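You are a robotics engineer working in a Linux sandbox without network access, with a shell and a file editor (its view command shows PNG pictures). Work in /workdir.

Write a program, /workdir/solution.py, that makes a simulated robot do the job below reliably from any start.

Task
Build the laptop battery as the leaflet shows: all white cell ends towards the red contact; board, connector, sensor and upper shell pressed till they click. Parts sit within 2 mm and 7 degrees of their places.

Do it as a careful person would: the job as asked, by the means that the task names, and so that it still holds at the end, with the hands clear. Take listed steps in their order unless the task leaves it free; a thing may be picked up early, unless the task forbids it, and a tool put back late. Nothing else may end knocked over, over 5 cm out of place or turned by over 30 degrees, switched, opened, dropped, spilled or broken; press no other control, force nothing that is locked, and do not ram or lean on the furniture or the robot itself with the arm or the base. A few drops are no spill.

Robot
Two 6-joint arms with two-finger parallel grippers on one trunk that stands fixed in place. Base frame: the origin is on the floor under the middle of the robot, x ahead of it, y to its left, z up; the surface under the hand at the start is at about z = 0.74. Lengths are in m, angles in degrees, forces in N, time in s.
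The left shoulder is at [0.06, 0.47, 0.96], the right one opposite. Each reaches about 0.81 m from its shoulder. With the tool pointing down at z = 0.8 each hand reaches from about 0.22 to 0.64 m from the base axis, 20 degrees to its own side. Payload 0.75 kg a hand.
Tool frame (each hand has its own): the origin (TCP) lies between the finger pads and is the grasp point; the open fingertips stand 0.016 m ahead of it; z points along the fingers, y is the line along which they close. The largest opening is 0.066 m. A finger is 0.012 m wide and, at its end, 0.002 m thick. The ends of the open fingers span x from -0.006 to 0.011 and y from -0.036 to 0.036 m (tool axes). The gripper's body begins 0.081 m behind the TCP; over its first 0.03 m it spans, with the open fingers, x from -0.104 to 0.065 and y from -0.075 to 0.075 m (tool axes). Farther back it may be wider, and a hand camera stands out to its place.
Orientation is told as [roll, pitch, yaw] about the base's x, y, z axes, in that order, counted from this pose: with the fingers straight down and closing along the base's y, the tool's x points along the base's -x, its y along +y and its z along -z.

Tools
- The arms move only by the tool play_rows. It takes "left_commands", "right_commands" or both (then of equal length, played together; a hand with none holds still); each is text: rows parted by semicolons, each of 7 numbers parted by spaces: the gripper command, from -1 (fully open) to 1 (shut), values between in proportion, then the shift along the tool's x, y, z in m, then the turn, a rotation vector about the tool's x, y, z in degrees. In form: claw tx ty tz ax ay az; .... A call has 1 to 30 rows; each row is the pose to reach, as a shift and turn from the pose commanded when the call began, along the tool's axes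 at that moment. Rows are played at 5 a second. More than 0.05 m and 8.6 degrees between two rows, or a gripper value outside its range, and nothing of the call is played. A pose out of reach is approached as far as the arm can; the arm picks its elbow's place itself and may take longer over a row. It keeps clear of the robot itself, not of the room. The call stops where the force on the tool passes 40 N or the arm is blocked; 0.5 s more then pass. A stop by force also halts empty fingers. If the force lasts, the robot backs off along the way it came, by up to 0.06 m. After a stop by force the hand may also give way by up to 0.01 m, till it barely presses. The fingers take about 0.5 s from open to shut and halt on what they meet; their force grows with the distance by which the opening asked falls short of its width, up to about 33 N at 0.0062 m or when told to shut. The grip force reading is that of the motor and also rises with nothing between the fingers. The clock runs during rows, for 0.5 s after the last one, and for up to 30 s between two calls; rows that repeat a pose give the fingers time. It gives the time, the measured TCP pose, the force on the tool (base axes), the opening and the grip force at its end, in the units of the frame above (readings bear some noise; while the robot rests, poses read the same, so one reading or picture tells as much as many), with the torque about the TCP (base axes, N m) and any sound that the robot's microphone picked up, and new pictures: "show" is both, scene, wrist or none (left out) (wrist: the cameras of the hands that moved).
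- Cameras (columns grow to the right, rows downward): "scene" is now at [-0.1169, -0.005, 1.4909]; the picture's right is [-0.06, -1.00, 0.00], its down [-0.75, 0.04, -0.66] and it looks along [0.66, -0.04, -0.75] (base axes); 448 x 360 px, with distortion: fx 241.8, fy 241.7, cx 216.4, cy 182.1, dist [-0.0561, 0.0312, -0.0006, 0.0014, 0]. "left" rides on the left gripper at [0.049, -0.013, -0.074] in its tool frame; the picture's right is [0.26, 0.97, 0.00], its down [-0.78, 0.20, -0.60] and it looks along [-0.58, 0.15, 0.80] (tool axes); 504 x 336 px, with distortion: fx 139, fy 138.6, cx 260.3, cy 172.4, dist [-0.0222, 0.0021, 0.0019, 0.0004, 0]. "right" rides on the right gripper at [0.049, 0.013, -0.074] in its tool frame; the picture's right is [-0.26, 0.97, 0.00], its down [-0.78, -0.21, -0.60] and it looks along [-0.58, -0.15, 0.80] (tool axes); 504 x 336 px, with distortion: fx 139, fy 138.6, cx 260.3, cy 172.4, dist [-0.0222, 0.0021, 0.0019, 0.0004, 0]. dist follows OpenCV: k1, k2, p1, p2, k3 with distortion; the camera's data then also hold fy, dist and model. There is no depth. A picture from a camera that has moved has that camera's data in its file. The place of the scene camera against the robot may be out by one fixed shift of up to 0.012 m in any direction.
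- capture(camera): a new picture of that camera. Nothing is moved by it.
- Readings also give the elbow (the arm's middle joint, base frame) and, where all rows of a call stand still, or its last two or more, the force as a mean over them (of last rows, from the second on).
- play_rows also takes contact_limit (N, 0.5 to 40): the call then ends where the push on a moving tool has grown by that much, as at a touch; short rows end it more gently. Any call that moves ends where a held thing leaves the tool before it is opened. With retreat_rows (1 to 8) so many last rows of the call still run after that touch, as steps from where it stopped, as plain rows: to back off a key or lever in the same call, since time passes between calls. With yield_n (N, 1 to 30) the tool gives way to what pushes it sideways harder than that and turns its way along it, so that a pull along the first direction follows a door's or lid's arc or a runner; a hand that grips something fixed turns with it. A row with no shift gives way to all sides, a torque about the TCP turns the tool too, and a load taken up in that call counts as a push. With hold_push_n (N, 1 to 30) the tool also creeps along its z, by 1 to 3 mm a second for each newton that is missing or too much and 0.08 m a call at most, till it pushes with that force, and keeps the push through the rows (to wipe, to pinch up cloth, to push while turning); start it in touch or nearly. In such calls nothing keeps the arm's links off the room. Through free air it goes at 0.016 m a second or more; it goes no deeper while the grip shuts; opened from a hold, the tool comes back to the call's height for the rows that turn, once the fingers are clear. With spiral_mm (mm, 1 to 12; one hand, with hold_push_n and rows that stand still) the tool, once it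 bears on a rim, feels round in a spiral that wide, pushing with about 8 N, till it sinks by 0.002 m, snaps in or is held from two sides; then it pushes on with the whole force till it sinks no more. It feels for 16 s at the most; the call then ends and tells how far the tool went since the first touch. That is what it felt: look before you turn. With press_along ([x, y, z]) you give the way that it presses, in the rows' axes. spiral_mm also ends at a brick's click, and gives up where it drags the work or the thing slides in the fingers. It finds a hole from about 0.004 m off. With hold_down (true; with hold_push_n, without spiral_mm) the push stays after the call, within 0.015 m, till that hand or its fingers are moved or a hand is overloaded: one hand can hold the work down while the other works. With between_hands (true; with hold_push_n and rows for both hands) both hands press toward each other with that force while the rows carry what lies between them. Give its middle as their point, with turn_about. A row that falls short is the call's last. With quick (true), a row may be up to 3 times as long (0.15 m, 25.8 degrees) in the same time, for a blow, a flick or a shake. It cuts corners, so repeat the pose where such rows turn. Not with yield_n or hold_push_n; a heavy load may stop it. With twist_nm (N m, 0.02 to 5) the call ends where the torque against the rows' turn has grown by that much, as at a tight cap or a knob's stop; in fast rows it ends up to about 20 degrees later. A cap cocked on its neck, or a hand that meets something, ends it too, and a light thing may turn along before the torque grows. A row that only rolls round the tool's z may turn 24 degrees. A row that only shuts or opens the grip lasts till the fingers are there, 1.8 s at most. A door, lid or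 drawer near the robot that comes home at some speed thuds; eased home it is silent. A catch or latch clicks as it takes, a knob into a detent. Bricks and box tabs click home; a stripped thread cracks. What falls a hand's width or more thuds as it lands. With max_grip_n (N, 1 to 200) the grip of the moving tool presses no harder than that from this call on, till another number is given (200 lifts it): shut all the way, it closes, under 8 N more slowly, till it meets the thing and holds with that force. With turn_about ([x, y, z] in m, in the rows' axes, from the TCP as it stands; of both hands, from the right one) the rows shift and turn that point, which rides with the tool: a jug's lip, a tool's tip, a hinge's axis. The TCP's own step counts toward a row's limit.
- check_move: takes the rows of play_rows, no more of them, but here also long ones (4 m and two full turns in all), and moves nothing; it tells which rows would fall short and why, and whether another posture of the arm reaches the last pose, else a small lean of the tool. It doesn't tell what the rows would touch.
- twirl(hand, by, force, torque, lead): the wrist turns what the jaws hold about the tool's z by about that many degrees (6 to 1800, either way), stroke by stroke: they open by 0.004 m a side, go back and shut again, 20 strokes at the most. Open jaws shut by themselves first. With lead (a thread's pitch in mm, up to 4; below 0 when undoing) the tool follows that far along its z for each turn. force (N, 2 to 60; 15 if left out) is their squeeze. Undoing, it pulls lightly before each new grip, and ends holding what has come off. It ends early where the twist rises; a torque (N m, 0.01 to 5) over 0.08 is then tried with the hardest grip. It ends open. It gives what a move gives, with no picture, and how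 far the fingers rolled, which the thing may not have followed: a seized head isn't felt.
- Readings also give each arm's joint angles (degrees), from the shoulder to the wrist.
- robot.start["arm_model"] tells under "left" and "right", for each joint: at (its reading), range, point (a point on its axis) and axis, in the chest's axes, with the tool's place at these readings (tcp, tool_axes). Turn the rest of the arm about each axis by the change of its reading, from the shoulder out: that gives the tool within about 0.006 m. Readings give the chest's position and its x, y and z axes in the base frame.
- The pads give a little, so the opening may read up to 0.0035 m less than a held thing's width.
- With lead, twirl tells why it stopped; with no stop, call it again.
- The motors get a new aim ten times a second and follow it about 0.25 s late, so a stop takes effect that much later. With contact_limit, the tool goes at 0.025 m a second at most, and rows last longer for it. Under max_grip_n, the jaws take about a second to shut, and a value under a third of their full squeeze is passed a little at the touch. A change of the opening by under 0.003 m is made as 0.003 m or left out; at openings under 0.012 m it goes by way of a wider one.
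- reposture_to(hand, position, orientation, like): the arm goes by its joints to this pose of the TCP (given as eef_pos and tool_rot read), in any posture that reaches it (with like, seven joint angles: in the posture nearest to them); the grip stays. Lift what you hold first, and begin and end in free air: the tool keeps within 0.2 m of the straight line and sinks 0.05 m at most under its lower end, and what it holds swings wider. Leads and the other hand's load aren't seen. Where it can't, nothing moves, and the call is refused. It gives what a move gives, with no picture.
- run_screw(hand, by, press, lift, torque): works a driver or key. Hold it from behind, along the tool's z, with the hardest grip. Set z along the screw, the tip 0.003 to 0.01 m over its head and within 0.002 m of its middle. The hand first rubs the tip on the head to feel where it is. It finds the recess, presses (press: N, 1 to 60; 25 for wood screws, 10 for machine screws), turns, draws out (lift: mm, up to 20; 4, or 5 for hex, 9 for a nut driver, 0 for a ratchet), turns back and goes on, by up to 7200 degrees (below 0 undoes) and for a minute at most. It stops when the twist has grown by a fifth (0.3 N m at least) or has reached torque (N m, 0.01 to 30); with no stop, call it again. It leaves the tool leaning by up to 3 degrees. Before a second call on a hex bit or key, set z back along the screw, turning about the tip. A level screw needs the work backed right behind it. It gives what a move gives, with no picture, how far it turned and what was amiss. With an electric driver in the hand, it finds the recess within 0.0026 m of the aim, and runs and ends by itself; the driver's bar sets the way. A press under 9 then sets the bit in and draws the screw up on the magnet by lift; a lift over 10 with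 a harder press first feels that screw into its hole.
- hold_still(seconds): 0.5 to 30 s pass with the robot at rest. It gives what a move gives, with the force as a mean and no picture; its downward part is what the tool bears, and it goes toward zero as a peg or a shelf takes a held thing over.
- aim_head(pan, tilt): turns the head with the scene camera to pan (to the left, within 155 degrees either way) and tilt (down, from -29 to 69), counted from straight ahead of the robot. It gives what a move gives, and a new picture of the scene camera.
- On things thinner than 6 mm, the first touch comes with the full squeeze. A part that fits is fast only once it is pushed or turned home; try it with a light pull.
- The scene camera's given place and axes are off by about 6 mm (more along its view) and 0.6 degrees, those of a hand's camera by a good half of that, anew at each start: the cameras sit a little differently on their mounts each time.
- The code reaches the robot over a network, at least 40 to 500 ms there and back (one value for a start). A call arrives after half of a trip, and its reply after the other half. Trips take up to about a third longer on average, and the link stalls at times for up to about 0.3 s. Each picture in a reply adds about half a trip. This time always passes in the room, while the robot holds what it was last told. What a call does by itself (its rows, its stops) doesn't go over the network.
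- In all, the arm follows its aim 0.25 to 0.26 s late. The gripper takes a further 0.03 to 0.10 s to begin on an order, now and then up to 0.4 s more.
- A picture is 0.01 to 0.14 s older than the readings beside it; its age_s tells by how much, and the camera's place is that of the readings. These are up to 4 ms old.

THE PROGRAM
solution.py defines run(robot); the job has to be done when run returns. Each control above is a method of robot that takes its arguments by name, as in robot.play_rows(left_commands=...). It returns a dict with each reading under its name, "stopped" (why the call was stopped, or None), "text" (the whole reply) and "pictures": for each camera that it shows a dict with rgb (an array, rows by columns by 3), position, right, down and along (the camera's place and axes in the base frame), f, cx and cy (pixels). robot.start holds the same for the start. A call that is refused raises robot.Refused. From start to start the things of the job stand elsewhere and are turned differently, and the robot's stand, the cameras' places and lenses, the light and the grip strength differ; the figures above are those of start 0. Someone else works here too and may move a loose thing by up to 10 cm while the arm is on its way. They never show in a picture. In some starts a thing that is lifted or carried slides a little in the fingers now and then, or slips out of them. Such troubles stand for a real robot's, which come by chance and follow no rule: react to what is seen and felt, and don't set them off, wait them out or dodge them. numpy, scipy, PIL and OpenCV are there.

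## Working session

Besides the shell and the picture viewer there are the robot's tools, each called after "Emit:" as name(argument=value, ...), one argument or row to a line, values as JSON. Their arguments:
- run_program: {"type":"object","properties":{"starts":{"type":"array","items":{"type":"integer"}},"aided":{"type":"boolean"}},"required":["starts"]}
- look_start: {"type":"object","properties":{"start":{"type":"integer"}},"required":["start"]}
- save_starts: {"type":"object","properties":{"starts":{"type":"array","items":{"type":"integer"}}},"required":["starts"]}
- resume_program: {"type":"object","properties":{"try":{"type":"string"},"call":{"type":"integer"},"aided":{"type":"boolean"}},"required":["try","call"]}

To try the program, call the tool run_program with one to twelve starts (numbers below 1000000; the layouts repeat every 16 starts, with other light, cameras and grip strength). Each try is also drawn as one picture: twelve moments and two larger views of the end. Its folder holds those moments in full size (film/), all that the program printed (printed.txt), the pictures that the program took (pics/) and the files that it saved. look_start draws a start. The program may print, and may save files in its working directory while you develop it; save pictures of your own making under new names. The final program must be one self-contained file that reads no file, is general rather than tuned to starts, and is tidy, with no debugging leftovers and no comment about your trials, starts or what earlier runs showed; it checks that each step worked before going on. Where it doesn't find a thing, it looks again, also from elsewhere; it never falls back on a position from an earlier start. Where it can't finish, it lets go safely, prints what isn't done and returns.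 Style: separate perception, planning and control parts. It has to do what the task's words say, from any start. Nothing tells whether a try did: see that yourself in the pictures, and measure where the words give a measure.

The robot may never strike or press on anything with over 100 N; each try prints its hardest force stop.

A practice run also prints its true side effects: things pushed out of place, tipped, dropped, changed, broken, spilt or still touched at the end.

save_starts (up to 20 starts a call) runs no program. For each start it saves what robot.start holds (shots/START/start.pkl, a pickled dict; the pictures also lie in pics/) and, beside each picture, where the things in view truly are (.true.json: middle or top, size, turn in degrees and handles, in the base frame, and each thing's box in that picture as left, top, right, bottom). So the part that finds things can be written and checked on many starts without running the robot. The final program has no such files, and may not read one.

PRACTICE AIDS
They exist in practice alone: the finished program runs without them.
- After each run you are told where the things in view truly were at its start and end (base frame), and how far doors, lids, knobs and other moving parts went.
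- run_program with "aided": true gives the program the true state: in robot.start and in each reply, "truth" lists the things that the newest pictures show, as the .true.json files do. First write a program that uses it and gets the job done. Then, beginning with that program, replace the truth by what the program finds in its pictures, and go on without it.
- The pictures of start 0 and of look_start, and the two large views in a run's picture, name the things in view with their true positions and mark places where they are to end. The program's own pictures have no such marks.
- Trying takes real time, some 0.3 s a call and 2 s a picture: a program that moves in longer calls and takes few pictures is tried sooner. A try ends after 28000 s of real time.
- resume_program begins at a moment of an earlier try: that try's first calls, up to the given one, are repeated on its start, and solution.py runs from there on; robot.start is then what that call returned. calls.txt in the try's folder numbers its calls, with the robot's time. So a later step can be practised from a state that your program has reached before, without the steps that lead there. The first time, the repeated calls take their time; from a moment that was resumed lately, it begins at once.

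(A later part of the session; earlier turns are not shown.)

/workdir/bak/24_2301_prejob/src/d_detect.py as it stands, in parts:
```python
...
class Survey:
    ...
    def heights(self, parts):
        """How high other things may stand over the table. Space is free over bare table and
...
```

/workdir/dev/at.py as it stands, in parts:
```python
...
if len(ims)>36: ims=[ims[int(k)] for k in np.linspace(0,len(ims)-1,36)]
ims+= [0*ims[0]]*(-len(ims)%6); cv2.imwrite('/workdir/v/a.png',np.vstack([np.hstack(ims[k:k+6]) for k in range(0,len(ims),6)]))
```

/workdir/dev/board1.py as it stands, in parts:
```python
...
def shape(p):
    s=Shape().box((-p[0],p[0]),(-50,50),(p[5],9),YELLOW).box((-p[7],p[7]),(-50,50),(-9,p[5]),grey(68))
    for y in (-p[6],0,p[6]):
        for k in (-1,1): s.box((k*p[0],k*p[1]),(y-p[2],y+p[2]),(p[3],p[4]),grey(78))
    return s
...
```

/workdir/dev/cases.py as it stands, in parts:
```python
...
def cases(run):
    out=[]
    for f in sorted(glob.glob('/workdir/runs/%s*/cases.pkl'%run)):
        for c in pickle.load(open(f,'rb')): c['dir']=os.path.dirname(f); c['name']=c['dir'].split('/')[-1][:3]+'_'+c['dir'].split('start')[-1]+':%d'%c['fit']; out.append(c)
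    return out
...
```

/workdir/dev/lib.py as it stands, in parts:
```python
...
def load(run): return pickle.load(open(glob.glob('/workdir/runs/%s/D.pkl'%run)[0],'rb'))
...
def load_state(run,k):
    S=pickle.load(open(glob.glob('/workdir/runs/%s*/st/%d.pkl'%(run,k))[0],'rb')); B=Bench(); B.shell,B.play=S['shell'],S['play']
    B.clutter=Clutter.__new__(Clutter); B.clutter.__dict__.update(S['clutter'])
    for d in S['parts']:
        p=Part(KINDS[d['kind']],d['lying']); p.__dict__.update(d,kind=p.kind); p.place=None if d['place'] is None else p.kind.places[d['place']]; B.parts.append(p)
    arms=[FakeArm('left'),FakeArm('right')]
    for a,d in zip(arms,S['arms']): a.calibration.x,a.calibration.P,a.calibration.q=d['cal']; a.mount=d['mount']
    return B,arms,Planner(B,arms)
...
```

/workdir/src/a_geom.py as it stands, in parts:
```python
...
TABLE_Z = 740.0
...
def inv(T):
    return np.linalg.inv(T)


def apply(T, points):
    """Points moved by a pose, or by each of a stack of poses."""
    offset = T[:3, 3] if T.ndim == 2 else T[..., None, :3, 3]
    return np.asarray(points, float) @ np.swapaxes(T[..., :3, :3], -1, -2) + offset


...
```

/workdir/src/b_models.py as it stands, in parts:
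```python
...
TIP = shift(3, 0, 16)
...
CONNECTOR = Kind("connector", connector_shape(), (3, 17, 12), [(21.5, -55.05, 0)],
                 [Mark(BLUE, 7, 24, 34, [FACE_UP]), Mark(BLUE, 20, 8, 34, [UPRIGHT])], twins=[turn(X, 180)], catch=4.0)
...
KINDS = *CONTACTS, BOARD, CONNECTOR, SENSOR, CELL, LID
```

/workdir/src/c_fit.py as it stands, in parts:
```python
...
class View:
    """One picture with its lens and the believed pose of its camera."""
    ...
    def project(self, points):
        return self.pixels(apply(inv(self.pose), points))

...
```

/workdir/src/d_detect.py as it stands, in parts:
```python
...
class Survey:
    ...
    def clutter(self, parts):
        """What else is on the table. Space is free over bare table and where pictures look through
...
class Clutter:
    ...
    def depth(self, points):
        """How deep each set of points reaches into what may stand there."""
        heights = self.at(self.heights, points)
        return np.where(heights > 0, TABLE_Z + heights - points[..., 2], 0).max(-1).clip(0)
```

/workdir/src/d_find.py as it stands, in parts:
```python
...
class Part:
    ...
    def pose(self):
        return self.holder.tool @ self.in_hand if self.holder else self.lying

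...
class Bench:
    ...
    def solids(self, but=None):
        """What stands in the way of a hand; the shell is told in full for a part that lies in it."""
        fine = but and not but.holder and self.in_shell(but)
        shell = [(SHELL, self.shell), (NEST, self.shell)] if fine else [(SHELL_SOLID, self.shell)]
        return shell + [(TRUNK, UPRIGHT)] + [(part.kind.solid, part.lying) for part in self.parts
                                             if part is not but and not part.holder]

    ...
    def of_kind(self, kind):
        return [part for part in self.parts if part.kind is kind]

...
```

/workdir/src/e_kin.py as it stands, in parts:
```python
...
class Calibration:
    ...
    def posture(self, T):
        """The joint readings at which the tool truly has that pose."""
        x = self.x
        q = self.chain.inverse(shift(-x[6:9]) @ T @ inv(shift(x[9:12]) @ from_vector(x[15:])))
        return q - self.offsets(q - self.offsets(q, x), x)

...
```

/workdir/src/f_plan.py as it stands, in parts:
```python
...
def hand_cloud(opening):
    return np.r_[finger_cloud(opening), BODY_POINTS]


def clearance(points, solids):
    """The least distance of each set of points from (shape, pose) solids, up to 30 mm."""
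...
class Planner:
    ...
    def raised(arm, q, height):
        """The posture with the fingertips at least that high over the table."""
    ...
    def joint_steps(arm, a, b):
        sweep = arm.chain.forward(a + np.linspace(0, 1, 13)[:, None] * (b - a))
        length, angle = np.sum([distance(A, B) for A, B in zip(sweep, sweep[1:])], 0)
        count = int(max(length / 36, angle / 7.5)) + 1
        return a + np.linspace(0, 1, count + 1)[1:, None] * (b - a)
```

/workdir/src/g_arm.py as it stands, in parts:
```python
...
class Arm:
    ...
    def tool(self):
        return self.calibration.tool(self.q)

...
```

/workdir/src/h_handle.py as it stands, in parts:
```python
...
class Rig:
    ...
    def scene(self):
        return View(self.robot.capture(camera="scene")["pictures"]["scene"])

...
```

```bash
cd /workdir && ls runs/019_start86 runs/019_start86/pics | head -30; cat dev/lib.py | head -60; cat dev/cases.py
```

```text
runs/019_start86:
calls.pkl
calls.txt
cases.pkl
film
film.png
fit
log.txt
pics
printed.txt
solution.py
st

runs/019_start86/pics:
000_left.json
000_left.png
000_right.json
000_right.png
000_scene.json
000_scene.png
006_scene.json
006_scene.png
007_left.json
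007_left.png
008_left.json
008_left.png
009_left.json
009_left.png
011_left.json
011_left.png
import glob,pickle,sys,time,os,json
sys.path.insert(0,'/workdir/dev')
for _f in sorted(glob.glob('/workdir/src/[a-z]_*.py')): exec(compile(open(_f).read(),_f,'exec'))
from mont import mont,bgr,zoom
np.set_printoptions(suppress=True,linewidth=200,precision=2)
if 'TABLE_TONE' not in globals(): TABLE_TONE=np.array([125.,132,138])
def overlay(view,bodies,others=(),crop=None,z=4,gamma=0.6,reach=400,col=(0,255,0)):
    o=Outline(view,bodies,others,reach)
    px=o.locate(o.edges(bodies))[0] if len(o.edge) else np.zeros((0,2))
    if crop is None:
        lo=np.maximum(px.min(0)-8,0).astype(int); hi=np.minimum(px.max(0)+8,[view.width,view.height]).astype(int); crop=(*lo,*hi)
    im=bgr({'rgb':view.rgb.clip(0,255).astype(np.uint8)},crop,z,False,gamma)
    for u,v in (px-crop[:2]+.5)*z:
        if 0<=u<im.shape[1] and 0<=v<im.shape[0]: im[int(v),int(u)]=col
    return im
def load(run): return pickle.load(open(glob.glob('/workdir/runs/%s/D.pkl'%run)[0],'rb'))
def pic(d): return d['o']['pictures'][d['side']]
def trace_fit(*a): pass
def trace_call(*a): pass
def note(*a): pass
def survey(s):
    D=load('012_start%d'%s); views=[]
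    for d in D['views']:
        v=View(d['pic']); v.pose,v.tool,v.gap,v.q,v.side=d['pose'],d['tool'],d['gap'],d['q'],d['side']; views.append(v)
    S=View(D['scene']); S.rgb*=table_gain(S,D['shell'])
    for vs in(views[:9],views[9:]):
        g=np.median([table_gain(v,D['shell']) for v in vs[:4]],0)
        for v in vs: v.rgb*=g
    return D,views,S
def truth_pose(t):
    T=shift(np.array(t['centre'])*1000); n=t['name']
    if 'contact' in n: return T@turn(Z,t['yaw'])
    if n in('control board','connector','heat sensor'): return T@turn(Z,t['yaw']+270)@turn(Y,t['tilt'])
    return T@turn(Z,t['yaw']+90)@turn(X,0)
def truth_parts(s):
    names={k.name:k for k in KINDS}; seen={}
    for f in sorted(glob.glob('/workdir/shots/%d/pics/*.true.json'%(s%16))):
        for t in json.load(open(f))['things']:
            if t['name'] in names: seen[tuple(t['centre'])]=(names[t['name']],truth_pose(t))
    return list(seen.values())

SHELL_AT=lambda s:np.array([448+50*(s%16 in(9,10,11)),[-40,60,-90,60,160,10,110,10,-40,-40,60,60,-40,-40,110,60][s%16],740.])
class FakeArm:
    def __init__(s,side):
        s.side,s.sign=side,1 if side=='left' else -1; s.chain=Chain([60,470*s.sign,960]); s.calibration=Calibration(s.chain); s.opening=66; s.mishaps=[]
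        s.q=s.calibration.posture(pointing([300,380*s.sign,1010],-30*s.sign))
    def solids(s): return []
    tool=property(lambda s:s.calibration.tool(s.q))
def describe(T):
    return 'lean %.0f'%np.degrees(np.arccos(-T[2,2]))
def load_state(run,k):
    S=pickle.load(open(glob.glob('/workdir/runs/%s*/st/%d.pkl'%(run,k))[0],'rb')); B=Bench(); B.shell,B.play=S['shell'],S['play']
    B.clutter=Clutter.__new__(Clutter); B.clutter.__dict__.update(S['clutter'])
    for d in S['parts']:
        p=Part(KINDS[d['kind']],d['lying']); p.__dict__.update(d,kind=p.kind); p.place=None if d['place'] is None else p.kind.places[d['place']]; B.parts.append(p)
    arms=[FakeArm('left'),FakeArm('right')]
    for a,d in zip(arms,S['arms']): a.calibration.x,a.calibration.P,a.calibration.q=d['cal']; a.mount=d['mount']
    return B,arms,Planner(B,arms)
def trace_case(*a): pass
from lib import *
def cases(run):
    out=[]
    for f in sorted(glob.glob('/workdir/runs/%s*/cases.pkl'%run)):
        for c in pickle.load(open(f,'rb')): c['dir']=os.path.dirname(f); c['name']=c['dir'].split('/')[-1][:3]+'_'+c['dir'].split('start')[-1]+':%d'%c['fit']; out.append(c)
    return out
@functools.lru_cache(None)
def pics_of(d,side):
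    fs=sorted(glob.glob('%s/pics/*_%s.json'%(d,side)),key=lambda f:int(os.path.basename(f).split('_')[0])); js=[json.load(open(f)) for f in fs]
    return fs,js,np.array([j['position'] for j in js])*1000
def view_of(c,w):
    fs,js,P=pics_of(c['dir'],w['side']); s=1 if w['side']=='left' else -1
    T=Chain([60,470*s,960]).forward(w['q']); p=apply(T,[49,-13*s,-74])
    n=np.array([int(os.path.basename(f).split('_')[0]) for f in fs])
    d=np.linalg.norm(P-p,axis=1); k=np.argmin(d+0.02*abs(n-w['n']*1.08)) if 'told' not in w else np.argmin(np.linalg.norm(P-w['told'],axis=1)+1e-4*abs(n-w['n']))
    j=dict(js[k]); j['rgb']=cv2.imread(fs[k][:-5]+'.png')[:,:,::-1]
    v=View(j,w['gain']); v.pose,v.tool,v.gap,v.q=w['pose'],w['tool'],w['gap'],w['q']; v.off=apply(inv(T),P[k]); v.file=fs[k]; v.side=w['side']; return v
def crop(v,T,kind,size=420,hmax=65,gamma=.6,flip=-1):
    px=v.project(apply(T,np.concatenate(kind.shape.corners)))
    lo,hi=px.min(0).clip(0),px.max(0).clip(max=(503,335)); m=(lo+hi)/2; h=min(max(hi-lo)/2+6,hmax)
    z=size/2/h*flip; M=np.array([[z,0,size/2-z*m[0]],[0,z,size/2-z*m[1]]])
    im=cv2.warpAffine(v.rgb.clip(0,255).astype(np.uint8)[:,:,::-1],M,(size,size),flags=cv2.INTER_CUBIC)
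    return ((im/255.)**gamma*255).astype(np.uint8),M
def draw(im,M,v,bodies,others=(),col=(255,0,255)):
    o=Outline(v,bodies,others,400)
    if len(o.edge):
        for u,w in o.locate(o.edges(bodies))[0]@M[:,:2].T+M[:,2]:
            if 0<=u<im.shape[1]-1 and 0<=w<im.shape[0]-1: im[int(w+.5),int(u+.5)]=col
    return im
```

```bash
cd /workdir && cat > dev/t_86.py <<'E'
from lib import *
d='/workdir/runs/019_start86'
calls=pickle.load(open(d+'/calls.pkl','rb'))
B,arms,P=load_state('019_start86',5)
print('shell',B.shell[:3,3]); print([(p.kind.name,p.lying[:3,3].round()) for p in B.parts])
for c in calls:
    if 555<c[5]<580:
        arm=arms[c[0]=='right']; T=arm.calibration.tool(c[2]); Tc=arm.calibration.tool(c[1])
        print(c[0],'%.1f'%c[5],(T@TIP)[:3,3],T[:3,2],'q',c[2],'cmd-q',c[1]-c[2],'F',c[6][:3])
E
dev/py dev/t_86.py; tail -50 runs/019_start86/printed.txt | cut -c1-250
```

```text
shell [447. 118. 740.]
[('bridge contact', array([442.,  83., 751.])), ('bridge contact', array([442., 153., 751.])), ('plus contact', array([442.,  13., 751.])), ('control board', array([468., 169., 751.])), ('connector', array([568., 255., 743.])), ('heat sensor', array([ 500., -178.,  743.])), ('battery cell', array([378., 132., 749.])), ('battery cell', array([432., 339., 755.])), ('battery cell', array([617., 338., 749.])), ('battery cell', array([312., 352., 751.])), ('battery cell', array([484., 262., 749.])), ('battery cell', array([300., 126., 749.])), ('upper battery shell', array([546., 112., 748.])), ('minus contact', array([442., 223., 751.]))]
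left 555.2 [563.08 256.65 751.11] [ 0.48 -0.15 -0.87] q [-25.39  39.67  96.13  15.31  16.32 159.66] cmd-q [ 0.28 -0.23 -0.91 -0.3  -0.24  0.32] F [-9.1  2.9  4.6]
left 556.4 [564.34 256.73 750.84] [ 0.48 -0.15 -0.87] q [-25.24  39.84  95.83  14.39  16.37 159.72] cmd-q [ 0.2  -0.37 -0.7   0.38 -0.02 -0.26] F [-9.8  4.7  3.9]
left 557.9 [568.73 255.99 741.48] [ 0.47 -0.15 -0.87] q [-25.13  41.71  94.28  14.56  16.27 159.63] cmd-q [ 0.17 -0.27 -0.79  0.77 -0.45 -0.31] F [-8.5  3.6  5.3]
left 559.9 [570.54 256.56 742.24] [ 0.48 -0.15 -0.86] q [-25.1   41.74  94.2   15.84  16.02 158.69] cmd-q [ 0.13 -0.3  -0.71 -0.52 -0.19  0.64] F [-5.2  2.6  3.9]
left 561.7 [572.17 256.84 767.69] [ 0.49 -0.14 -0.86] q [-25.12  38.52  94.36  14.46  18.78 160.31] cmd-q [ 0.24 -2.   -0.01 -0.97 -0.01  1.25] F [11.1 -5.8 -8.3]
left 567.0 [487.72 170.19 767.25] [ 0.16 -0.43 -0.89] q [-28.83  37.85  93.85 -35.11  33.04  54.02] cmd-q [-3.19 -0.96  0.13 -0.73  1.06 -1.06] F [ 8.4  2.8 -1.7]
left 571.8 [390.08   7.79 857.95] [-0.09 -0.87 -0.49] q [-38.75  37.66  94.   -85.49  49.09 -54.23] cmd-q [-0.08 -0.38 -0.33 -0.33  0.36 -0.22] F [-0.9  1.   2.9]
left 572.9 [390.1    7.59 857.96] [-0.09 -0.87 -0.48] q [-38.77  37.67  94.05 -85.71  49.06 -54.16] cmd-q [-0.06 -0.39 -0.38 -0.11  0.39 -0.29] F [-1.6 -0.2  3.1]
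right 576.2 [389.75 -59.41 899.34] [-0.02  0.84 -0.55] q [ 35.06  22.87 107.83  77.17  42.69 -23.67] cmd-q [-0.07 -0.07 -1.05  0.59  0.13 -0.27] F [-6.1 -4.6  2.3]
right 577.9 [390.01 -32.24 883.71] [-0.02  0.84 -0.54] q [ 38.04  27.19 104.32  80.04  40.55 -24.5 ] cmd-q [ 0.   -0.18 -0.86  0.65 -0.01 -0.48] F [-6.5 -5.7  4.1]
The battery is built.
```

```bash
cd /workdir && cat >> dev/t_86.py <<'E'
c0=[c for c in calls if abs(c[5]-561.7)<.1][0]; c1=[c for c in calls if abs(c[5]-571.8)<.1][0]
arm=arms[0]; arm.q=c0[2]; arm.opening=0
cs=[c for c in pickle.load(open(d+'/cases.pkl','rb')) if c['fit']==98][0]
con=B.of_kind(CONNECTOR)[0]; con.holder=arm; con.in_hand=inv(arm.tool)@cs['T']; con.width=24
goal=arm.calibration.tool(c1[2]); self=P
ends = arm.q, arm.calibration.posture(goal)
cloud = np.concatenate([hand_cloud(arm.opening)] + [apply(con.in_hand, con.kind.cloud)])
for height in (0, 70, 110, 160, 220):
    vias = [ends[0], *(self.raised(arm, q, height) for q in ends), ends[1]]
    path = np.concatenate([self.joint_steps(arm, a, b) for a, b in zip(vias, vias[1:]) if a is not b])
    points = apply(arm.calibration.tool(np.r_[[ends[0]], path]), cloud)
    rooms=np.array([clearance(points, self.bench.solids()), points[..., 2].min(1) - TABLE_Z,30 - self.bench.clutter.depth(points)]); room=rooms.min(0)
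    tips = points[:, 0]
    way = [np.linalg.norm(tips - tips[k], axis=1) for k in (0, -1)]
    wanted = np.min([np.full(len(room), 28), room[0] - 3 + 0.2 * way[0], room[-1] - 3 + 0.2 * way[1]], 0)
    print(height,(wanted-room).max()); print(rooms.round()); print(wanted.round())
E
dev/py dev/t_86.py | tail -32; sed -n '/^class Clutter/,/^class [A-Z]/p' src/d_detect.py; grep -n "def clutter" -A22 src/d_detect.py
```

```text
   50.  54.  59.  66.]
 [-58. -55. -16.  -2.  12.  26.  29.  30.  30.  30.  30.  30.  30.  30.  30.  30.  30.  30.  30.  30.  30.  30.  30.  30.  30.  30.  30.  30.  30.  30.  30.  30.  30.  30.  30.  30.  30.  30.  30.
   30.  30.  30.  30.]]
[-61. -57. -53. -53. -53. -53. -52. -51. -50. -49. -48. -46. -45. -44. -42. -40. -39. -37. -36. -34. -32. -31. -29. -27. -26. -24. -22. -21. -19. -17. -16. -14. -13. -11.  -9.  -8.  -6.  -5.  -3.
  -2.  -1.   1.   2.]
110 -3.0
[[ 16.  30.  30.  30.  30.  30.  30.  30.  30.  30.  30.  30.  30.  30.  30.  30.  30.  30.  30.  30.  30.  30.  30.  30.  30.  30.  30.  30.  30.  30.  30.  30.  30.  30.  30.  30.  30.  30.  30.
   30.  30.  30.  30.  30.]
 [ 25.  52.  79. 107. 103.  98.  93.  88.  83.  79.  75.  71.  67.  64.  61.  59.  57.  56.  55.  54.  54.  55.  54.  53.  53.  53.  54.  55.  57.  59.  62.  65.  69.  73.  76.  68.  62.  57.  54.
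   53.  54.  56.  60.  66.]
 [-58. -49. -21.  24.  30.  30.  30.  30.  30.  30.  30.  30.  30.  30.  30.  30.  30.  30.  30.  30.  30.  30.  30.  30.  30.  30.  30.  30.  30.  30.  30.  30.  30.  30.  30.  30.  30.  30.  30.
   30.  30.  30.  30.  30.]]
[-61. -56. -50. -45. -45. -46. -46. -46. -46. -45. -44. -43. -42. -41. -40. -39. -37. -36. -34. -33. -31. -30. -28. -27. -25. -23. -22. -20. -19. -17. -16. -14. -13. -11. -10.  -8.  -7.  -6.  -4.
  -3.  -1.  -0.   1.   2.]
160 -3.0
[[ 16.  30.  30.  30.  30.  30.  30.  30.  30.  30.  30.  30.  30.  30.  30.  30.  30.  30.  30.  30.  30.  30.  30.  30.  30.  30.  30.  30.  30.  30.  30.  30.  30.  30.  30.  30.  30.  30.  30.
   30.  30.  30.  30.  30.  30.  30.  30.]
 [ 25.  59.  93. 125. 157. 153. 148. 143. 139. 134. 130. 126. 122. 118. 115. 112. 110. 108. 106. 105. 105. 105. 105. 104. 103. 103. 103. 103. 104. 106. 107. 110. 112. 116. 119. 122. 114. 107. 102.
   98.  96.  96.  99. 102. 108.  87.  66.]
 [-58. -24.  28.  30.  30.  30.  30.  30.  30.  30.  30.  30.  30.  30.  30.  30.  30.  30.  30.  30.  30.  30.  30.  30.  30.  30.  30.  30.  30.  30.  30.  30.  30.  30.  30.  30.  30.  30.  30.
   30.  30.  30.  30.  30.  30.  30.  30.]]
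[-61. -54. -47. -41. -34. -34. -35. -35. -35. -35. -35. -35. -34. -34. -33. -32. -31. -30. -29. -28. -27. -26. -25. -23. -22. -21. -19. -18. -17. -15. -14. -12. -11. -10.  -8.  -7.  -5.  -4.  -3.
  -1.  -0.   1.   3.   4.   5.   4.   2.]
220 -3.0
[[ 16.  30.  30.  30.  30.  30.  30.  30.  30.  30.  30.  30.  30.  30.  30.  30.  30.  30.  30.  30.  30.  30.  30.  30.  30.  30.  30.  30.  30.  30.  30.  30.  30.  30.  30.  30.  30.  30.  30.
   30.  30.  30.  30.  30.  30.  30.  30.  30.  30.  30.  30.]
 [ 25.  56.  87. 116. 143. 170. 194. 217. 213. 209. 205. 201. 197. 193. 190. 186. 183. 181. 178. 176. 174. 173. 172. 172. 171. 172. 171. 170. 170. 170. 170. 171. 172. 173. 176. 178. 181. 184. 187.
  178. 170. 164. 160. 158. 157. 159. 163. 168. 134. 100.  66.]
 [-58.  -8.  30.  30.  30.  30.  30.  30.  30.  30.  30.  30.  30.  30.  30.  30.  30.  30.  30.  30.  30.  30.  30.  30.  30.  30.  30.  30.  30.  30.  30.  30.  30.  30.  30.  30.  30.  30.  30.
   30.  30.  30.  30.  30.  30.  30.  30.  30.  30.  30.  30.]]
[-61. -55. -48. -42. -36. -30. -24. -18. -19. -19. -20. -20. -20. -20. -20. -20. -20. -20. -19. -19. -18. -18. -17. -16. -16. -15. -14. -13. -12. -11. -10.  -9.  -8.  -7.  -5.  -4.  -3.  -2.  -1.
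   1.   2.   3.   4.   6.   7.   8.   9.  11.   8.   5.   2.]
class Clutter:
    """Maps of how high other things may stand on the table, and of how much of it is bare."""

    STEP = 6.0
    XS, YS = np.arange(200, 800, STEP), np.arange(-600, 600, STEP)

    def __init__(self, heights, bare):
        self.heights = cv2.dilate(heights, np.ones((5, 5)))
        for _ in range(8):
            self.heights = np.maximum(self.heights, cv2.dilate(self.heights, np.ones((3, 3))) - 3 * self.STEP)
        self.room = cv2.distanceTransform(np.uint8(bare), cv2.DIST_L2, 3) * self.STEP

    def at(self, image, points):
        cells = np.rint((points[..., :2] - (self.XS[0], self.YS[0])) / self.STEP).astype(int)
        return image[cells[..., 0].clip(0, len(self.XS) - 1), cells[..., 1].clip(0, len(self.YS) - 1)]

    def depth(self, points):
        """How deep each set of points reaches into what may stand there."""
        heights = self.at(self.heights, points)
        return np.where(heights > 0, TABLE_Z + heights - points[..., 2], 0).max(-1).clip(0)
201:    def clutter(self, parts):
202-        """What else is on the table. Space is free over bare table and where pictures look through
203-        it at bare table. That makes thin things too low, and wide ones that hide nothing too high."""
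204-        plain = [(np.abs(seen - tones(TABLE_TONE)) < (0.09, 0.09, 0.2)).all(-1) * free
205-                 for seen, free in zip(self.tones, self.open)]
206-        pink = [np.float32(nearness(seen, PINK) > 0.3) * free for seen, free in zip(self.tones, self.open)]
207-        bare = list(map(np.maximum, plain, pink))
208-
209-        def share(images, height):
210-            points = level(Clutter.XS, Clutter.YS, TABLE_Z + height)
211-            shown, seen = (sum(map(sample, self.views, each, itertools.repeat(points))) for each in (images, self.open))
212-            return shown / (seen + 0.1)
213-
214-        known = np.any([shape.clearance(apply(inv(T), level(Clutter.XS, Clutter.YS, T[2, 3]))) < 18
215-                        for shape, T in parts], 0)
216-        low = share(bare, 3) > 0.35
217-        standing, heights = ~low & ~known & (np.cumsum(low, 0) > 2), np.zeros(low.shape, np.float32)
218-        flat = cv2.erode(np.uint8(standing & (np.cumsum(low[::-1], 0)[::-1] > 12)), np.ones((15, 15)))
219-        flat = cv2.dilate(flat, np.ones((25, 25))) > 0
220-        for height in range(15, 120, 15):
221-            standing &= cv2.erode(share(bare, height), np.ones((3, 3))) < 0.35
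222-            heights[standing] = 1.5 * height + 10
223-            standing &= ~flat
```

```bash
cd /workdir && cat > dev/t_things.py <<'E'
from lib import *
names={k.name for k in KINDS}
for s in map(int,sys.argv[1:]):
    seen={}
    for f in sorted(glob.glob('/workdir/shots/%d/pics/*.true.json'%s)):
        for t in json.load(open(f))['things']:
            seen[(t['name'],tuple(t.get('centre',t.get('top',[0]))))]=t
    print('---',s)
    for (n,c),t in seen.items():
        if n not in names: print('  ',n,{k:(np.round(np.array(v)*1000).tolist() if k in('centre','top','size') else v) for k,v in t.items() if k in('centre','top','size','yaw')})
E
dev/py dev/t_things.py 2 10 | cut -c1-200; sed -n 223,247p src/d_detect.py
```

```text
--- 2
   lower battery shell {'centre': [448.0, -90.0, 746.0], 'size': [224.0, 56.0, 12.0], 'yaw': -90.0}
   cell rest {'centre': [467.0, 124.0, 745.0], 'size': [90.0, 250.0, 10.0], 'yaw': -91.0}
--- 10
   contact rest {'centre': [503.0, -163.0, 745.0], 'size': [110.0, 250.0, 11.0], 'yaw': -92.0}
   red lead {'centre': [402.0, -285.0, 742.0]}
            standing &= ~flat
        rests = cv2.morphologyEx(np.uint8(share(pink, REST_HEIGHT) > 0.4), cv2.MORPH_CLOSE, np.ones((9, 9))) > 0
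        return Clutter(heights, (known | (share(plain, 3) > 0.45)) & ~rests)


class Clutter:
    """Maps of how high other things may stand on the table, and of how much of it is bare."""

    STEP = 6.0
    XS, YS = np.arange(200, 800, STEP), np.arange(-600, 600, STEP)

    def __init__(self, heights, bare):
        self.heights = cv2.dilate(heights, np.ones((5, 5)))
        for _ in range(8):
            self.heights = np.maximum(self.heights, cv2.dilate(self.heights, np.ones((3, 3))) - 3 * self.STEP)
        self.room = cv2.distanceTransform(np.uint8(bare), cv2.DIST_L2, 3) * self.STEP

    def at(self, image, points):
        cells = np.rint((points[..., :2] - (self.XS[0], self.YS[0])) / self.STEP).astype(int)
        return image[cells[..., 0].clip(0, len(self.XS) - 1), cells[..., 1].clip(0, len(self.YS) - 1)]

    def depth(self, points):
        """How deep each set of points reaches into what may stand there."""
        heights = self.at(self.heights, points)
        return np.where(heights > 0, TABLE_Z + heights - points[..., 2], 0).max(-1).clip(0)
```

```bash
cd /workdir && python3 dev/sl.py 019_start82 7,8,9,10,11,12,13 5000; python3 dev/sl.py 019_start90 10,11,12,13 3000;  python3 dev/sl.py 019_start83 4 3000; python3 dev/sl.py 019_start89 4,6 3500
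```

```text
##### 019_start82 
 STEP7@698 
  [338] plan 1.3 R @0.3 g16.7/18.0 
  [348] plan 1.3 R STOPPED stopped in row 4 (right hand): the held thing left t T:the right a.. was stopped 
  [352] plan 1.5 L @0.3 g16.7/18.0 
  [360] plan 1.5 L | d(10.0 b4.1 a-0.3) s(8.5 b-3.1) h(11.7) LV(8.4 8.5) *pop* REV(-0.2 0.8 3.1 -0.4 0.7 -0.6) True p6 p8 REV(0.5 1.4 0.3 0.5 1.3 -2.0) True 
 STEP8@788 
  [385] plan 2.1 R @0.6 g16.7/18.0 
  [394] plan 0.9 R | d(10.9 b1.5 a2.9) s(8.1 b-1.3) h(11.8) LV(7.8 7.8) REV(-0.7 -0.1 -2.2 -1.4 -0.1 -0.4) True 
 STEP9@834 
  [408] plan 4.8 R @-0.2 g16.7/18.0 
  [415] plan 1.9 R | d(10.0 b1.9 a1.6) s(6.8 b-1.3) h(10.9) LV(6.6 6.7) REV(-0.4 0.8 1.8 0.1 0.8 0.5) True 
 STEP10@875 
  [430] plan 10.9 LR~ T:the battery.. it was seen 
  [435] plan 14.0 RL~ 
  [437] plan 18.1 RL~ @-0.9 g16.7/18.0 
  [449] plan 3.1 RL~ @-0.1 g16.7/18.0 
  [460] plan 0.9 L | d(10.3 b3.0 a0.8) s(9.7 b-3.6) h(11.9) LV(8.1 7.9) REV(-0.2 0.8 0.6 -0.0 0.8 -1.4) True 
 STEP11@965 found(0.73,661,149,749) (0.68,364,-55,7 
  [479] plan 1.7 R @-1.1 g16.7/18.0 
  [488] plan 0.6 R | d(8.5 b2.5 a-0.1) s(7.7 b-2.5) h(11.0) LV(6.8 6.6) REV(-0.8 -0.4 -0.5 -0.4 -0.5 1.1) True 
 STEP12@1050 
  [504] plan 13.5 LR~ T:the battery.. it was seen found(0.41,660,149,749) (0.2,660,121,74 
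  [513] plan 13.5 LR~ 
  [514] plan 15.0 LR~ 
  [515] plan 12.9 LR~ @-16.6 T:the fingers..battery cell 
  [526] plan 14.2 LR~ @-14.8 T:the fingers..battery cell 
  [537] plan 14.9 LR~ T:the battery..be picked up found(0.32,658,152,749) (-0.06,687,135, 
  [556] plan 15.4 LR~ @-17.4 T:the fingers..battery cell 
  [568] plan 15.9 LR~ @2.0 g16.7/18.0 
  [580] plan 3.2 LR~ @-0.3 g16.5/18.0 
  [593] plan 0.8 R | d(8.5 b1.0 a-0.1) s(8.1 b-3.2) h(12.0) LV(8.7 8.5) REV(0.5 -0.6 -1.7 0.4 -0.6 -0.3) True 
 STEP13@1274 
  [604] plan 1.8 R @-0.7 g54.8/56.0 
  [615] plan 0.8 R lid hover [-0.7 -0.9 4.2 0.1 -0.9 7.0 -0.9 -1.1 8.3 -0.1 -1. lid corner [0.3 1.0 0.9 -0.1 0.9 4.4 0.2 1.0 4.9 -0.3 1.0 8. lid drawn [1.3 1.7 0.4 2.2 1.7 4.3 1.2 1.4 4.5 2.0 1.4 8.5] lid edge [1.3 1.6 1.2 2.2 1.6 2.8 1.2 1.4 5.3 2.0 1.4 6.8] lid folded [1.1 1.0 0.8 -0.0 1.0 0.5 1.1 1.2 1.1 -0.0 1.2 0. lid seen [-0.6 -0.3 0.5 -1.2 -0.3 2.2 -0.6 -0.1 0.3 -1.2 -0. p6 p8 p10 p12 *snap* p14 lid pressed [-0.9 -0.7 -0.1 -1.1 -0.7 -1.1 -0.9 -0.6 0.2 -1. real 1611 cpu 143
##### 019_start90 
 STEP10@933 
  [494] plan 0.9 L @0.2 g16.7/18.0 
  [502] plan 0.5 L | d(11.8 b1.2 a1.6) s(9.5 b-1.4) h(11.7) LV(8.9 9.0) REV(0.3 -0.2 -1.7 -0.1 -0.2 0.3) True 
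 STEP11@978 
  [517] plan 1.0 L @-0.1 g16.7/18.0 
  [524] plan 0.6 L | d(6.6 b1.2 a-1.0) s(6.2 b-1.4) h(11.7) LV(7.7 7.6) REV(-0.1 0.4 -2.2 -0.3 0.4 -1.4) True 
 STEP12@1017 found(0.92,432,-31,749) (-0.49,417,-63, 
  [550] plan 4.9 LR~ @-10.6 T:the fingers..battery cell 
  [561] plan 5.3 RL~ @0.3 g16.7/18.0 
  [573] plan 3.7 RL~ @0.7 g16.7/18.0 
  [590] plan 1.2 L | d(10.6 b5.2 a-3.6) s(10.1 b3.7) s(9.2 b2.8) s(9.3 b1.0) h(13.6) LV(9.6 9.5) REV(-0.1 1.0 -0.5 0.2 1.0 -0.4) True 
 STEP13@1171 
  [607] plan inf  pull left [658.5 167.0 766.6] [0.5 0.0 -0.8] [-38.0 0.0 -0.0 pulled [-1.3 5.3 -3.3] 
  [618] plan 3.3 L @-13.5 T:the fingers..attery shell 
  [629] plan 3.5 L 
  [631] plan 4.0 L @-12.0 T:the fingers..attery shell 
  [642] plan 4.7 L T:the upper b..be picked up found(0.46,596,53,748) (-0.06,584,64,74 
  [656] plan 4.4 L @-13.1 T:the fingers..attery shell 
  [667] plan 4.5 L @-9.1 T:the fingers..attery shell 
  [679] plan 5.4 L 
  [681] plan 5.7 L T:the upper b..be picked up found(0.12,608,56,748) (-0.07,591,122,7 
  [703] plan 5.6 L @-0.9 g54.8/56.0 
  [712] plan 2.6 L lid hover [0.4 0.2 4.5 0.3 0.2 7.9 0.2 0.2 8.6 0.1 0.2 12.1] lid corner [-1.7 0.8 0.8 -1.6 0.8 3.1 -1.8 0.9 4.6 -1.8 0.9  lid drawn [-0.3 -0.8 0.5 -0.4 -0.8 3.6 -0.4 -0.8 4.7 -0.6 -0 lid edge [-0.0 -0.7 0.7 -0.6 -0.7 2.5 -0.2 -0.8 4.5 -0.7 -0. lid folded [0.5 -0.6 1.1 0.1 -0.6 1.4 0.5 -0.7 1.4 0.1 -0.7  lid seen [0.3 -0.1 0.0 1.3 -0.1 1.5 0.3 0.2 -0.5 1.3 0.2 1.0 lid pressed [0.3 -0.1 0.0 1.3 -0.1 1.5 0.3 0.2 -0.5 1.3 0.2  REV(1.3 0.7 0.4 -0.1 0.7 1.1) True p6 p8 p10 p12 p14 p16 *snap* p18 real 1820 cpu 183
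##### 019_start83 
 STEP4@475 
  [228] plan inf  pull right [653.7 -157.7 758.2] [0.5 0.1 -0.8] [-63.0 0.0 -0 pulled [-1.9 -0.8 -0.4] 
  [238] plan 7.6 RL~ 
  [239] plan 18.3 RL~ pull right [621.3 -158.1 762.8] [0.2 0.1 -1.0] [-37.8 -4.3 - pulled [-0.9 0.0 2.1] 
  [248] plan 4.0 RL~ @-9.4 T:the fingers..ontrol board 
  [260] plan 4.6 RL~ 
  [262] plan 4.0 RL~ @-5.2 T:the fingers..ontrol board 
  [273] plan 6.0 RL~ T:the control..be picked up found(0.64,574,-142,748) (-0.09,567,-19 
  [286] plan 5.6 RL~ 
  [287] plan 6.6 RL~ 
  [288] plan 13.8 RL~ @-5.7 T:the fingers..ontrol board 
  [297] plan 6.3 RL~ 
  [298] plan 14.6 RL~ T:the control..be picked up found(0.3,574,-142,748) (-0.44,554,-89, 
  [320] plan 6.1 RL~ 
  [321] plan 10.3 RL~ @-3.5 g0.0/18.0 T:the fingers..ontrol board 
  [330] plan 6.9 RL~ 
  [331] plan 7.7 RL~ @-0.9 g17.3/18.0 
  [340] plan 3.9 RL~ @-0.1 g4.0/6.2 
  [351] plan 1.5 L 
  [353] plan 1.7 L | d(2.6 b2.8 a0.4) s(3.1 b1.6) s(2.0 b-6.9) | d(2.1 b2.7 a0.5) s(1.0 b-2.8) h(5.9) LV(1.5 1.0) DN(-2.1 2.1) p6 p8 p10 p12 p14 p16 p18 p20 p22 p24 p26 REV(-0.8 -0.7 3.0 -0.9 -0.7 1.3) True p6 p8 p10 p12 p14 p16 p18 p20 p22 p24 p26 REV(0.5 -0.2 0.5 -0.1 -0.2 1.7) True p6 p8 p10 p12 *snap* p14
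##### 019_start89 
 STEP4@332 
  [163] plan 10.5 RL~ @-7.8 T:the fingers..ontrol board 
  [173] plan 7.0 RL~ @-4.4 T:the fingers..ontrol board 
  [184] plan inf  pull right [678.7 -215.7 759.0] [0.5 0.1 -0.8] [-32.9 19.0 - pulled [-0.1 -1.9 2.1] 
  [194] plan 6.6 RL~ 
  [195] plan 9.6 RL~ T:the control..be picked up found(0.58,633,-227,743) (-0.35,609,-27 
  [203] plan 8.6 RL~ @-2.4 g0.0/18.0 T:the fingers..ontrol board 
  [213] plan 12.7 RL~ pull right [647.2 -254.7 762.8] [0.3 0.1 -1.0] [-61.3 14.7 - pulled [1.7 0.4 3.5] T:the control.. it was seen found(0.39,578,-215,746) (-0.74,593,-27 
  [243] plan 6.3 RL~ 
  [244] plan 7.4 RL~ @-5.3 T:the fingers..ontrol board 
  [256] plan 6.3 RL~ 
  [258] plan 7.4 RL~ 
  [259] plan inf  pull right [601.6 -240.9 770.6] [0.1 0.0 -1.0] [-63.0 -1.9 - pulled [-0.9 -0.9 4.6] T:the control.. it was seen found(0.42,580,-215,743) (-0.11,596,-27 
  [288] plan 6.4 RL~ @-1.5 g17.3/18.0 
  [299] plan 5.6 RL~ @-1.0 g4.8/6.2 
  [311] plan 3.9 L | d(7.3 b4.3 a-0.7) | d(7.2 b2.9 a1.6) | d(0.8 b1.0 a0.4) s(0.9 b0.1) h(4.7) LV(3.0 3.5) DN(1.6 4.1) DN(1.6 4.2) p6 p8 p10 p12 p14 p16 p18 REV(0.1 0.1 2.0 -0.2 0.1 1.5) True p6 p8 *snap* p10 
 STEP6@829 
  [424] plan 7.5 RLR~ 
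  [426] plan 7.3 RLR~ @-1.7 STOPPED stopped in row 1 (right hand): the force on the tool T:the right a.. was stopped 
  [437] plan 8.2 RLR~ @-1.4 g15.0/16.0 
  [445] plan 6.8 RLR~ 
  [453] plan 4.3 LR~ @-0.8 g15.0/16.0 
  [466] plan 3.9 LR~ @-0.2 g9.6/6.0 T:the fingers.. heat sensor 
  [478] plan 4.4 LR~ @-0.2 g5.4/6.0 
  [491] plan 0.7 R felt toe 5.8 heel 5.8 back -1.0 across -2.9 error -3.3 | d(3.5 b4.0 a0.0) s(3.5 b2.4) s(3.1 b2.4) s(3.0 b2.1) h(5.6) LV(1.6 1.6) DN(1.1 1.1) p6 p8 p10 p12 *snap* p14
```

```bash
cd /workdir && cat > dev/t_cl.py <<'E'
# t_cl.py RUN step : top view from the scene camera + clutter heights
from lib import *
run,k=sys.argv[1],int(sys.argv[2]); B,arms,P=load_state(run,k)
d=glob.glob('/workdir/runs/%s*'%run)[0]
f=sorted(glob.glob(d+'/pics/*scene.json'))[1]; j=json.load(open(f)); im=cv2.imread(f[:-5]+'.png')
a=cv2.resize(im[20:260],None,fx=2.6,fy=2.6,interpolation=cv2.INTER_CUBIC)
H=B.clutter.heights[::-1,::-1]; h=cv2.applyColorMap((H*1.5).clip(0,255).astype(np.uint8),cv2.COLORMAP_JET); z=a.shape[1]/H.shape[1]
h=cv2.resize(h,(a.shape[1],int(H.shape[0]*z)),interpolation=cv2.INTER_NEAREST)
px=lambda p:(int((594-p[1])/6*z),int((794-p[0])/6*z))
for p in B.parts: cv2.polylines(h,[np.array([px(c) for c in apply(p.lying,p.kind.half*[(1,1,0),(1,-1,0),(-1,-1,0),(-1,1,0)])])],True,(255,255,255),1)
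for x in range(300,800,100): cv2.putText(h,str(x),(2,px((x,0))[1]),0,.4,(255,255,255))
for y in range(-500,600,100): cv2.putText(h,str(y),(px((0,y))[0],h.shape[0]-4),0,.4,(255,255,255))
cv2.imwrite('/workdir/v/a.png',np.vstack([a,h]))
E
dev/py dev/t_cl.py 019_start82 0
```

```text
(no output)
```

View /workdir/v/a.png

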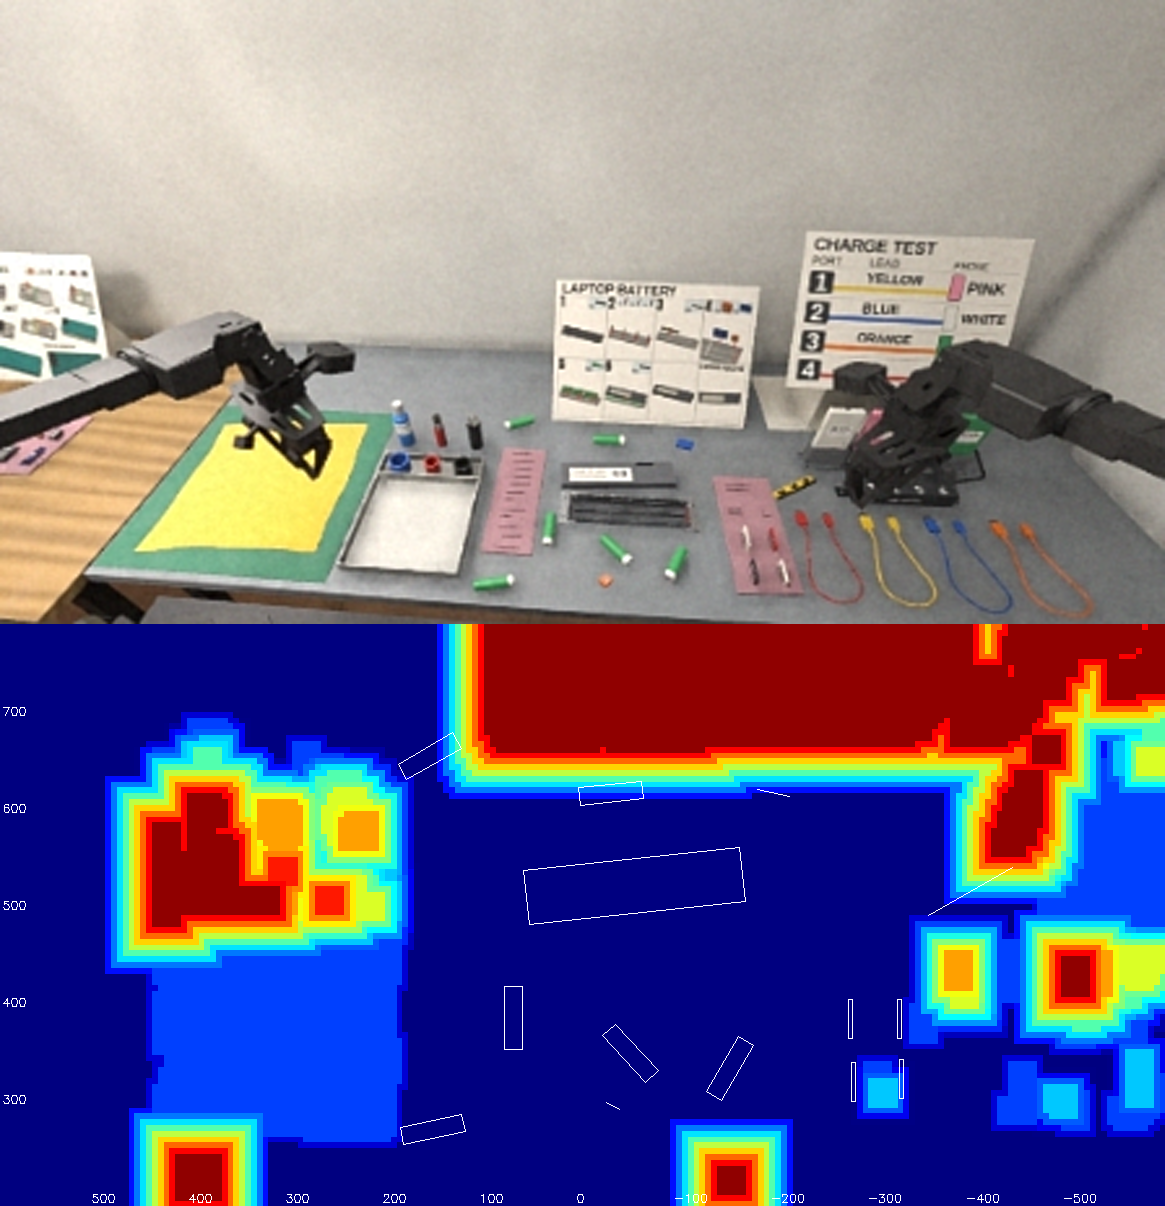

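```bash
cd /workdir && grep -v "^The battery" runs/019_start82/printed.txt | head; dev/py dev/at.py 019_start82 590 260 790 0 620 90 420
```

```text
28
```

View /workdir/v/a.png

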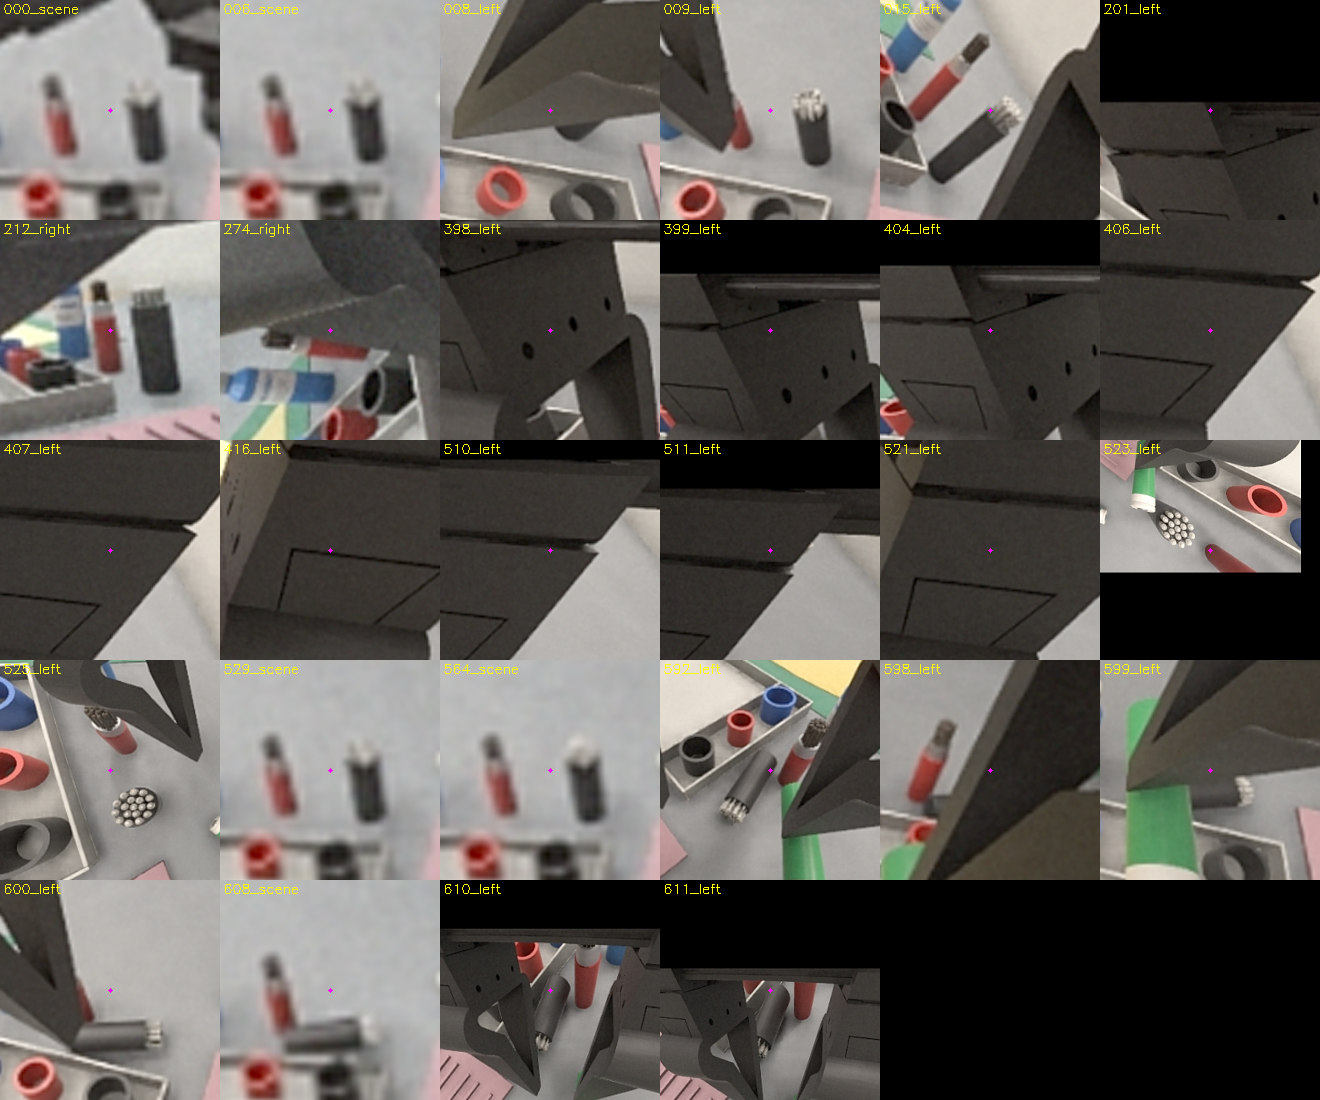

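```bash
cd /workdir && cat > dev/t_body.py <<'E'
from lib import *
ims=[]
def hand_pose(j,side):
    s=1 if side=='left' else -1
    C=pose(np.c_[j['right'],j['down'],j['along']],1000*np.array(j['position']))
    M=pose(np.c_[[0.26*s,0.97,0],[-0.78,0.205*s,-0.60],[-0.58,0.15*s,0.80]],[49,-13*s,-74]); M[:3,:3]=Rotation.from_matrix(M[:3,:3]).as_matrix()
    return C@inv(M)
for s in (0,3,5,8):
    d='/workdir/shots/%d/pics/'%s
    js={k:json.load(open(d+'000_%s.json'%k)) for k in('scene','left','right')}
    for cam,side in(('scene','left'),('scene','right')):
        j=dict(js[cam]); j['rgb']=cv2.imread(d+'000_%s.png'%cam)[:,:,::-1]; v=View(j); T=hand_pose(js[side],side)
        c=v.project(apply(T,[[-10,0,-80]]))[0]; h=62; z=330/2/h; M=np.array([[z,0,165-z*c[0]],[0,z,165-z*c[1]]])
        im=cv2.warpAffine(v.rgb.astype(np.uint8)[:,:,::-1],M,(330,330),flags=cv2.INTER_CUBIC); im=((im/255.)**.5*255).astype(np.uint8)
        for zz,col in((-81,(255,0,255)),(-111,(0,255,0))):
            p=v.project(apply(T,[(-104,-75,zz),(65,-75,zz),(65,75,zz),(-104,75,zz)]))@M[:,:2].T+M[:,2]; cv2.polylines(im,[p.astype(np.int32)],True,col,1)
        ims.append(im)
cv2.imwrite('/workdir/v/a.png',np.vstack([np.hstack(ims[:4]),np.hstack(ims[4:])]))
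E
dev/py dev/t_body.py
```

```text
(no output)
```

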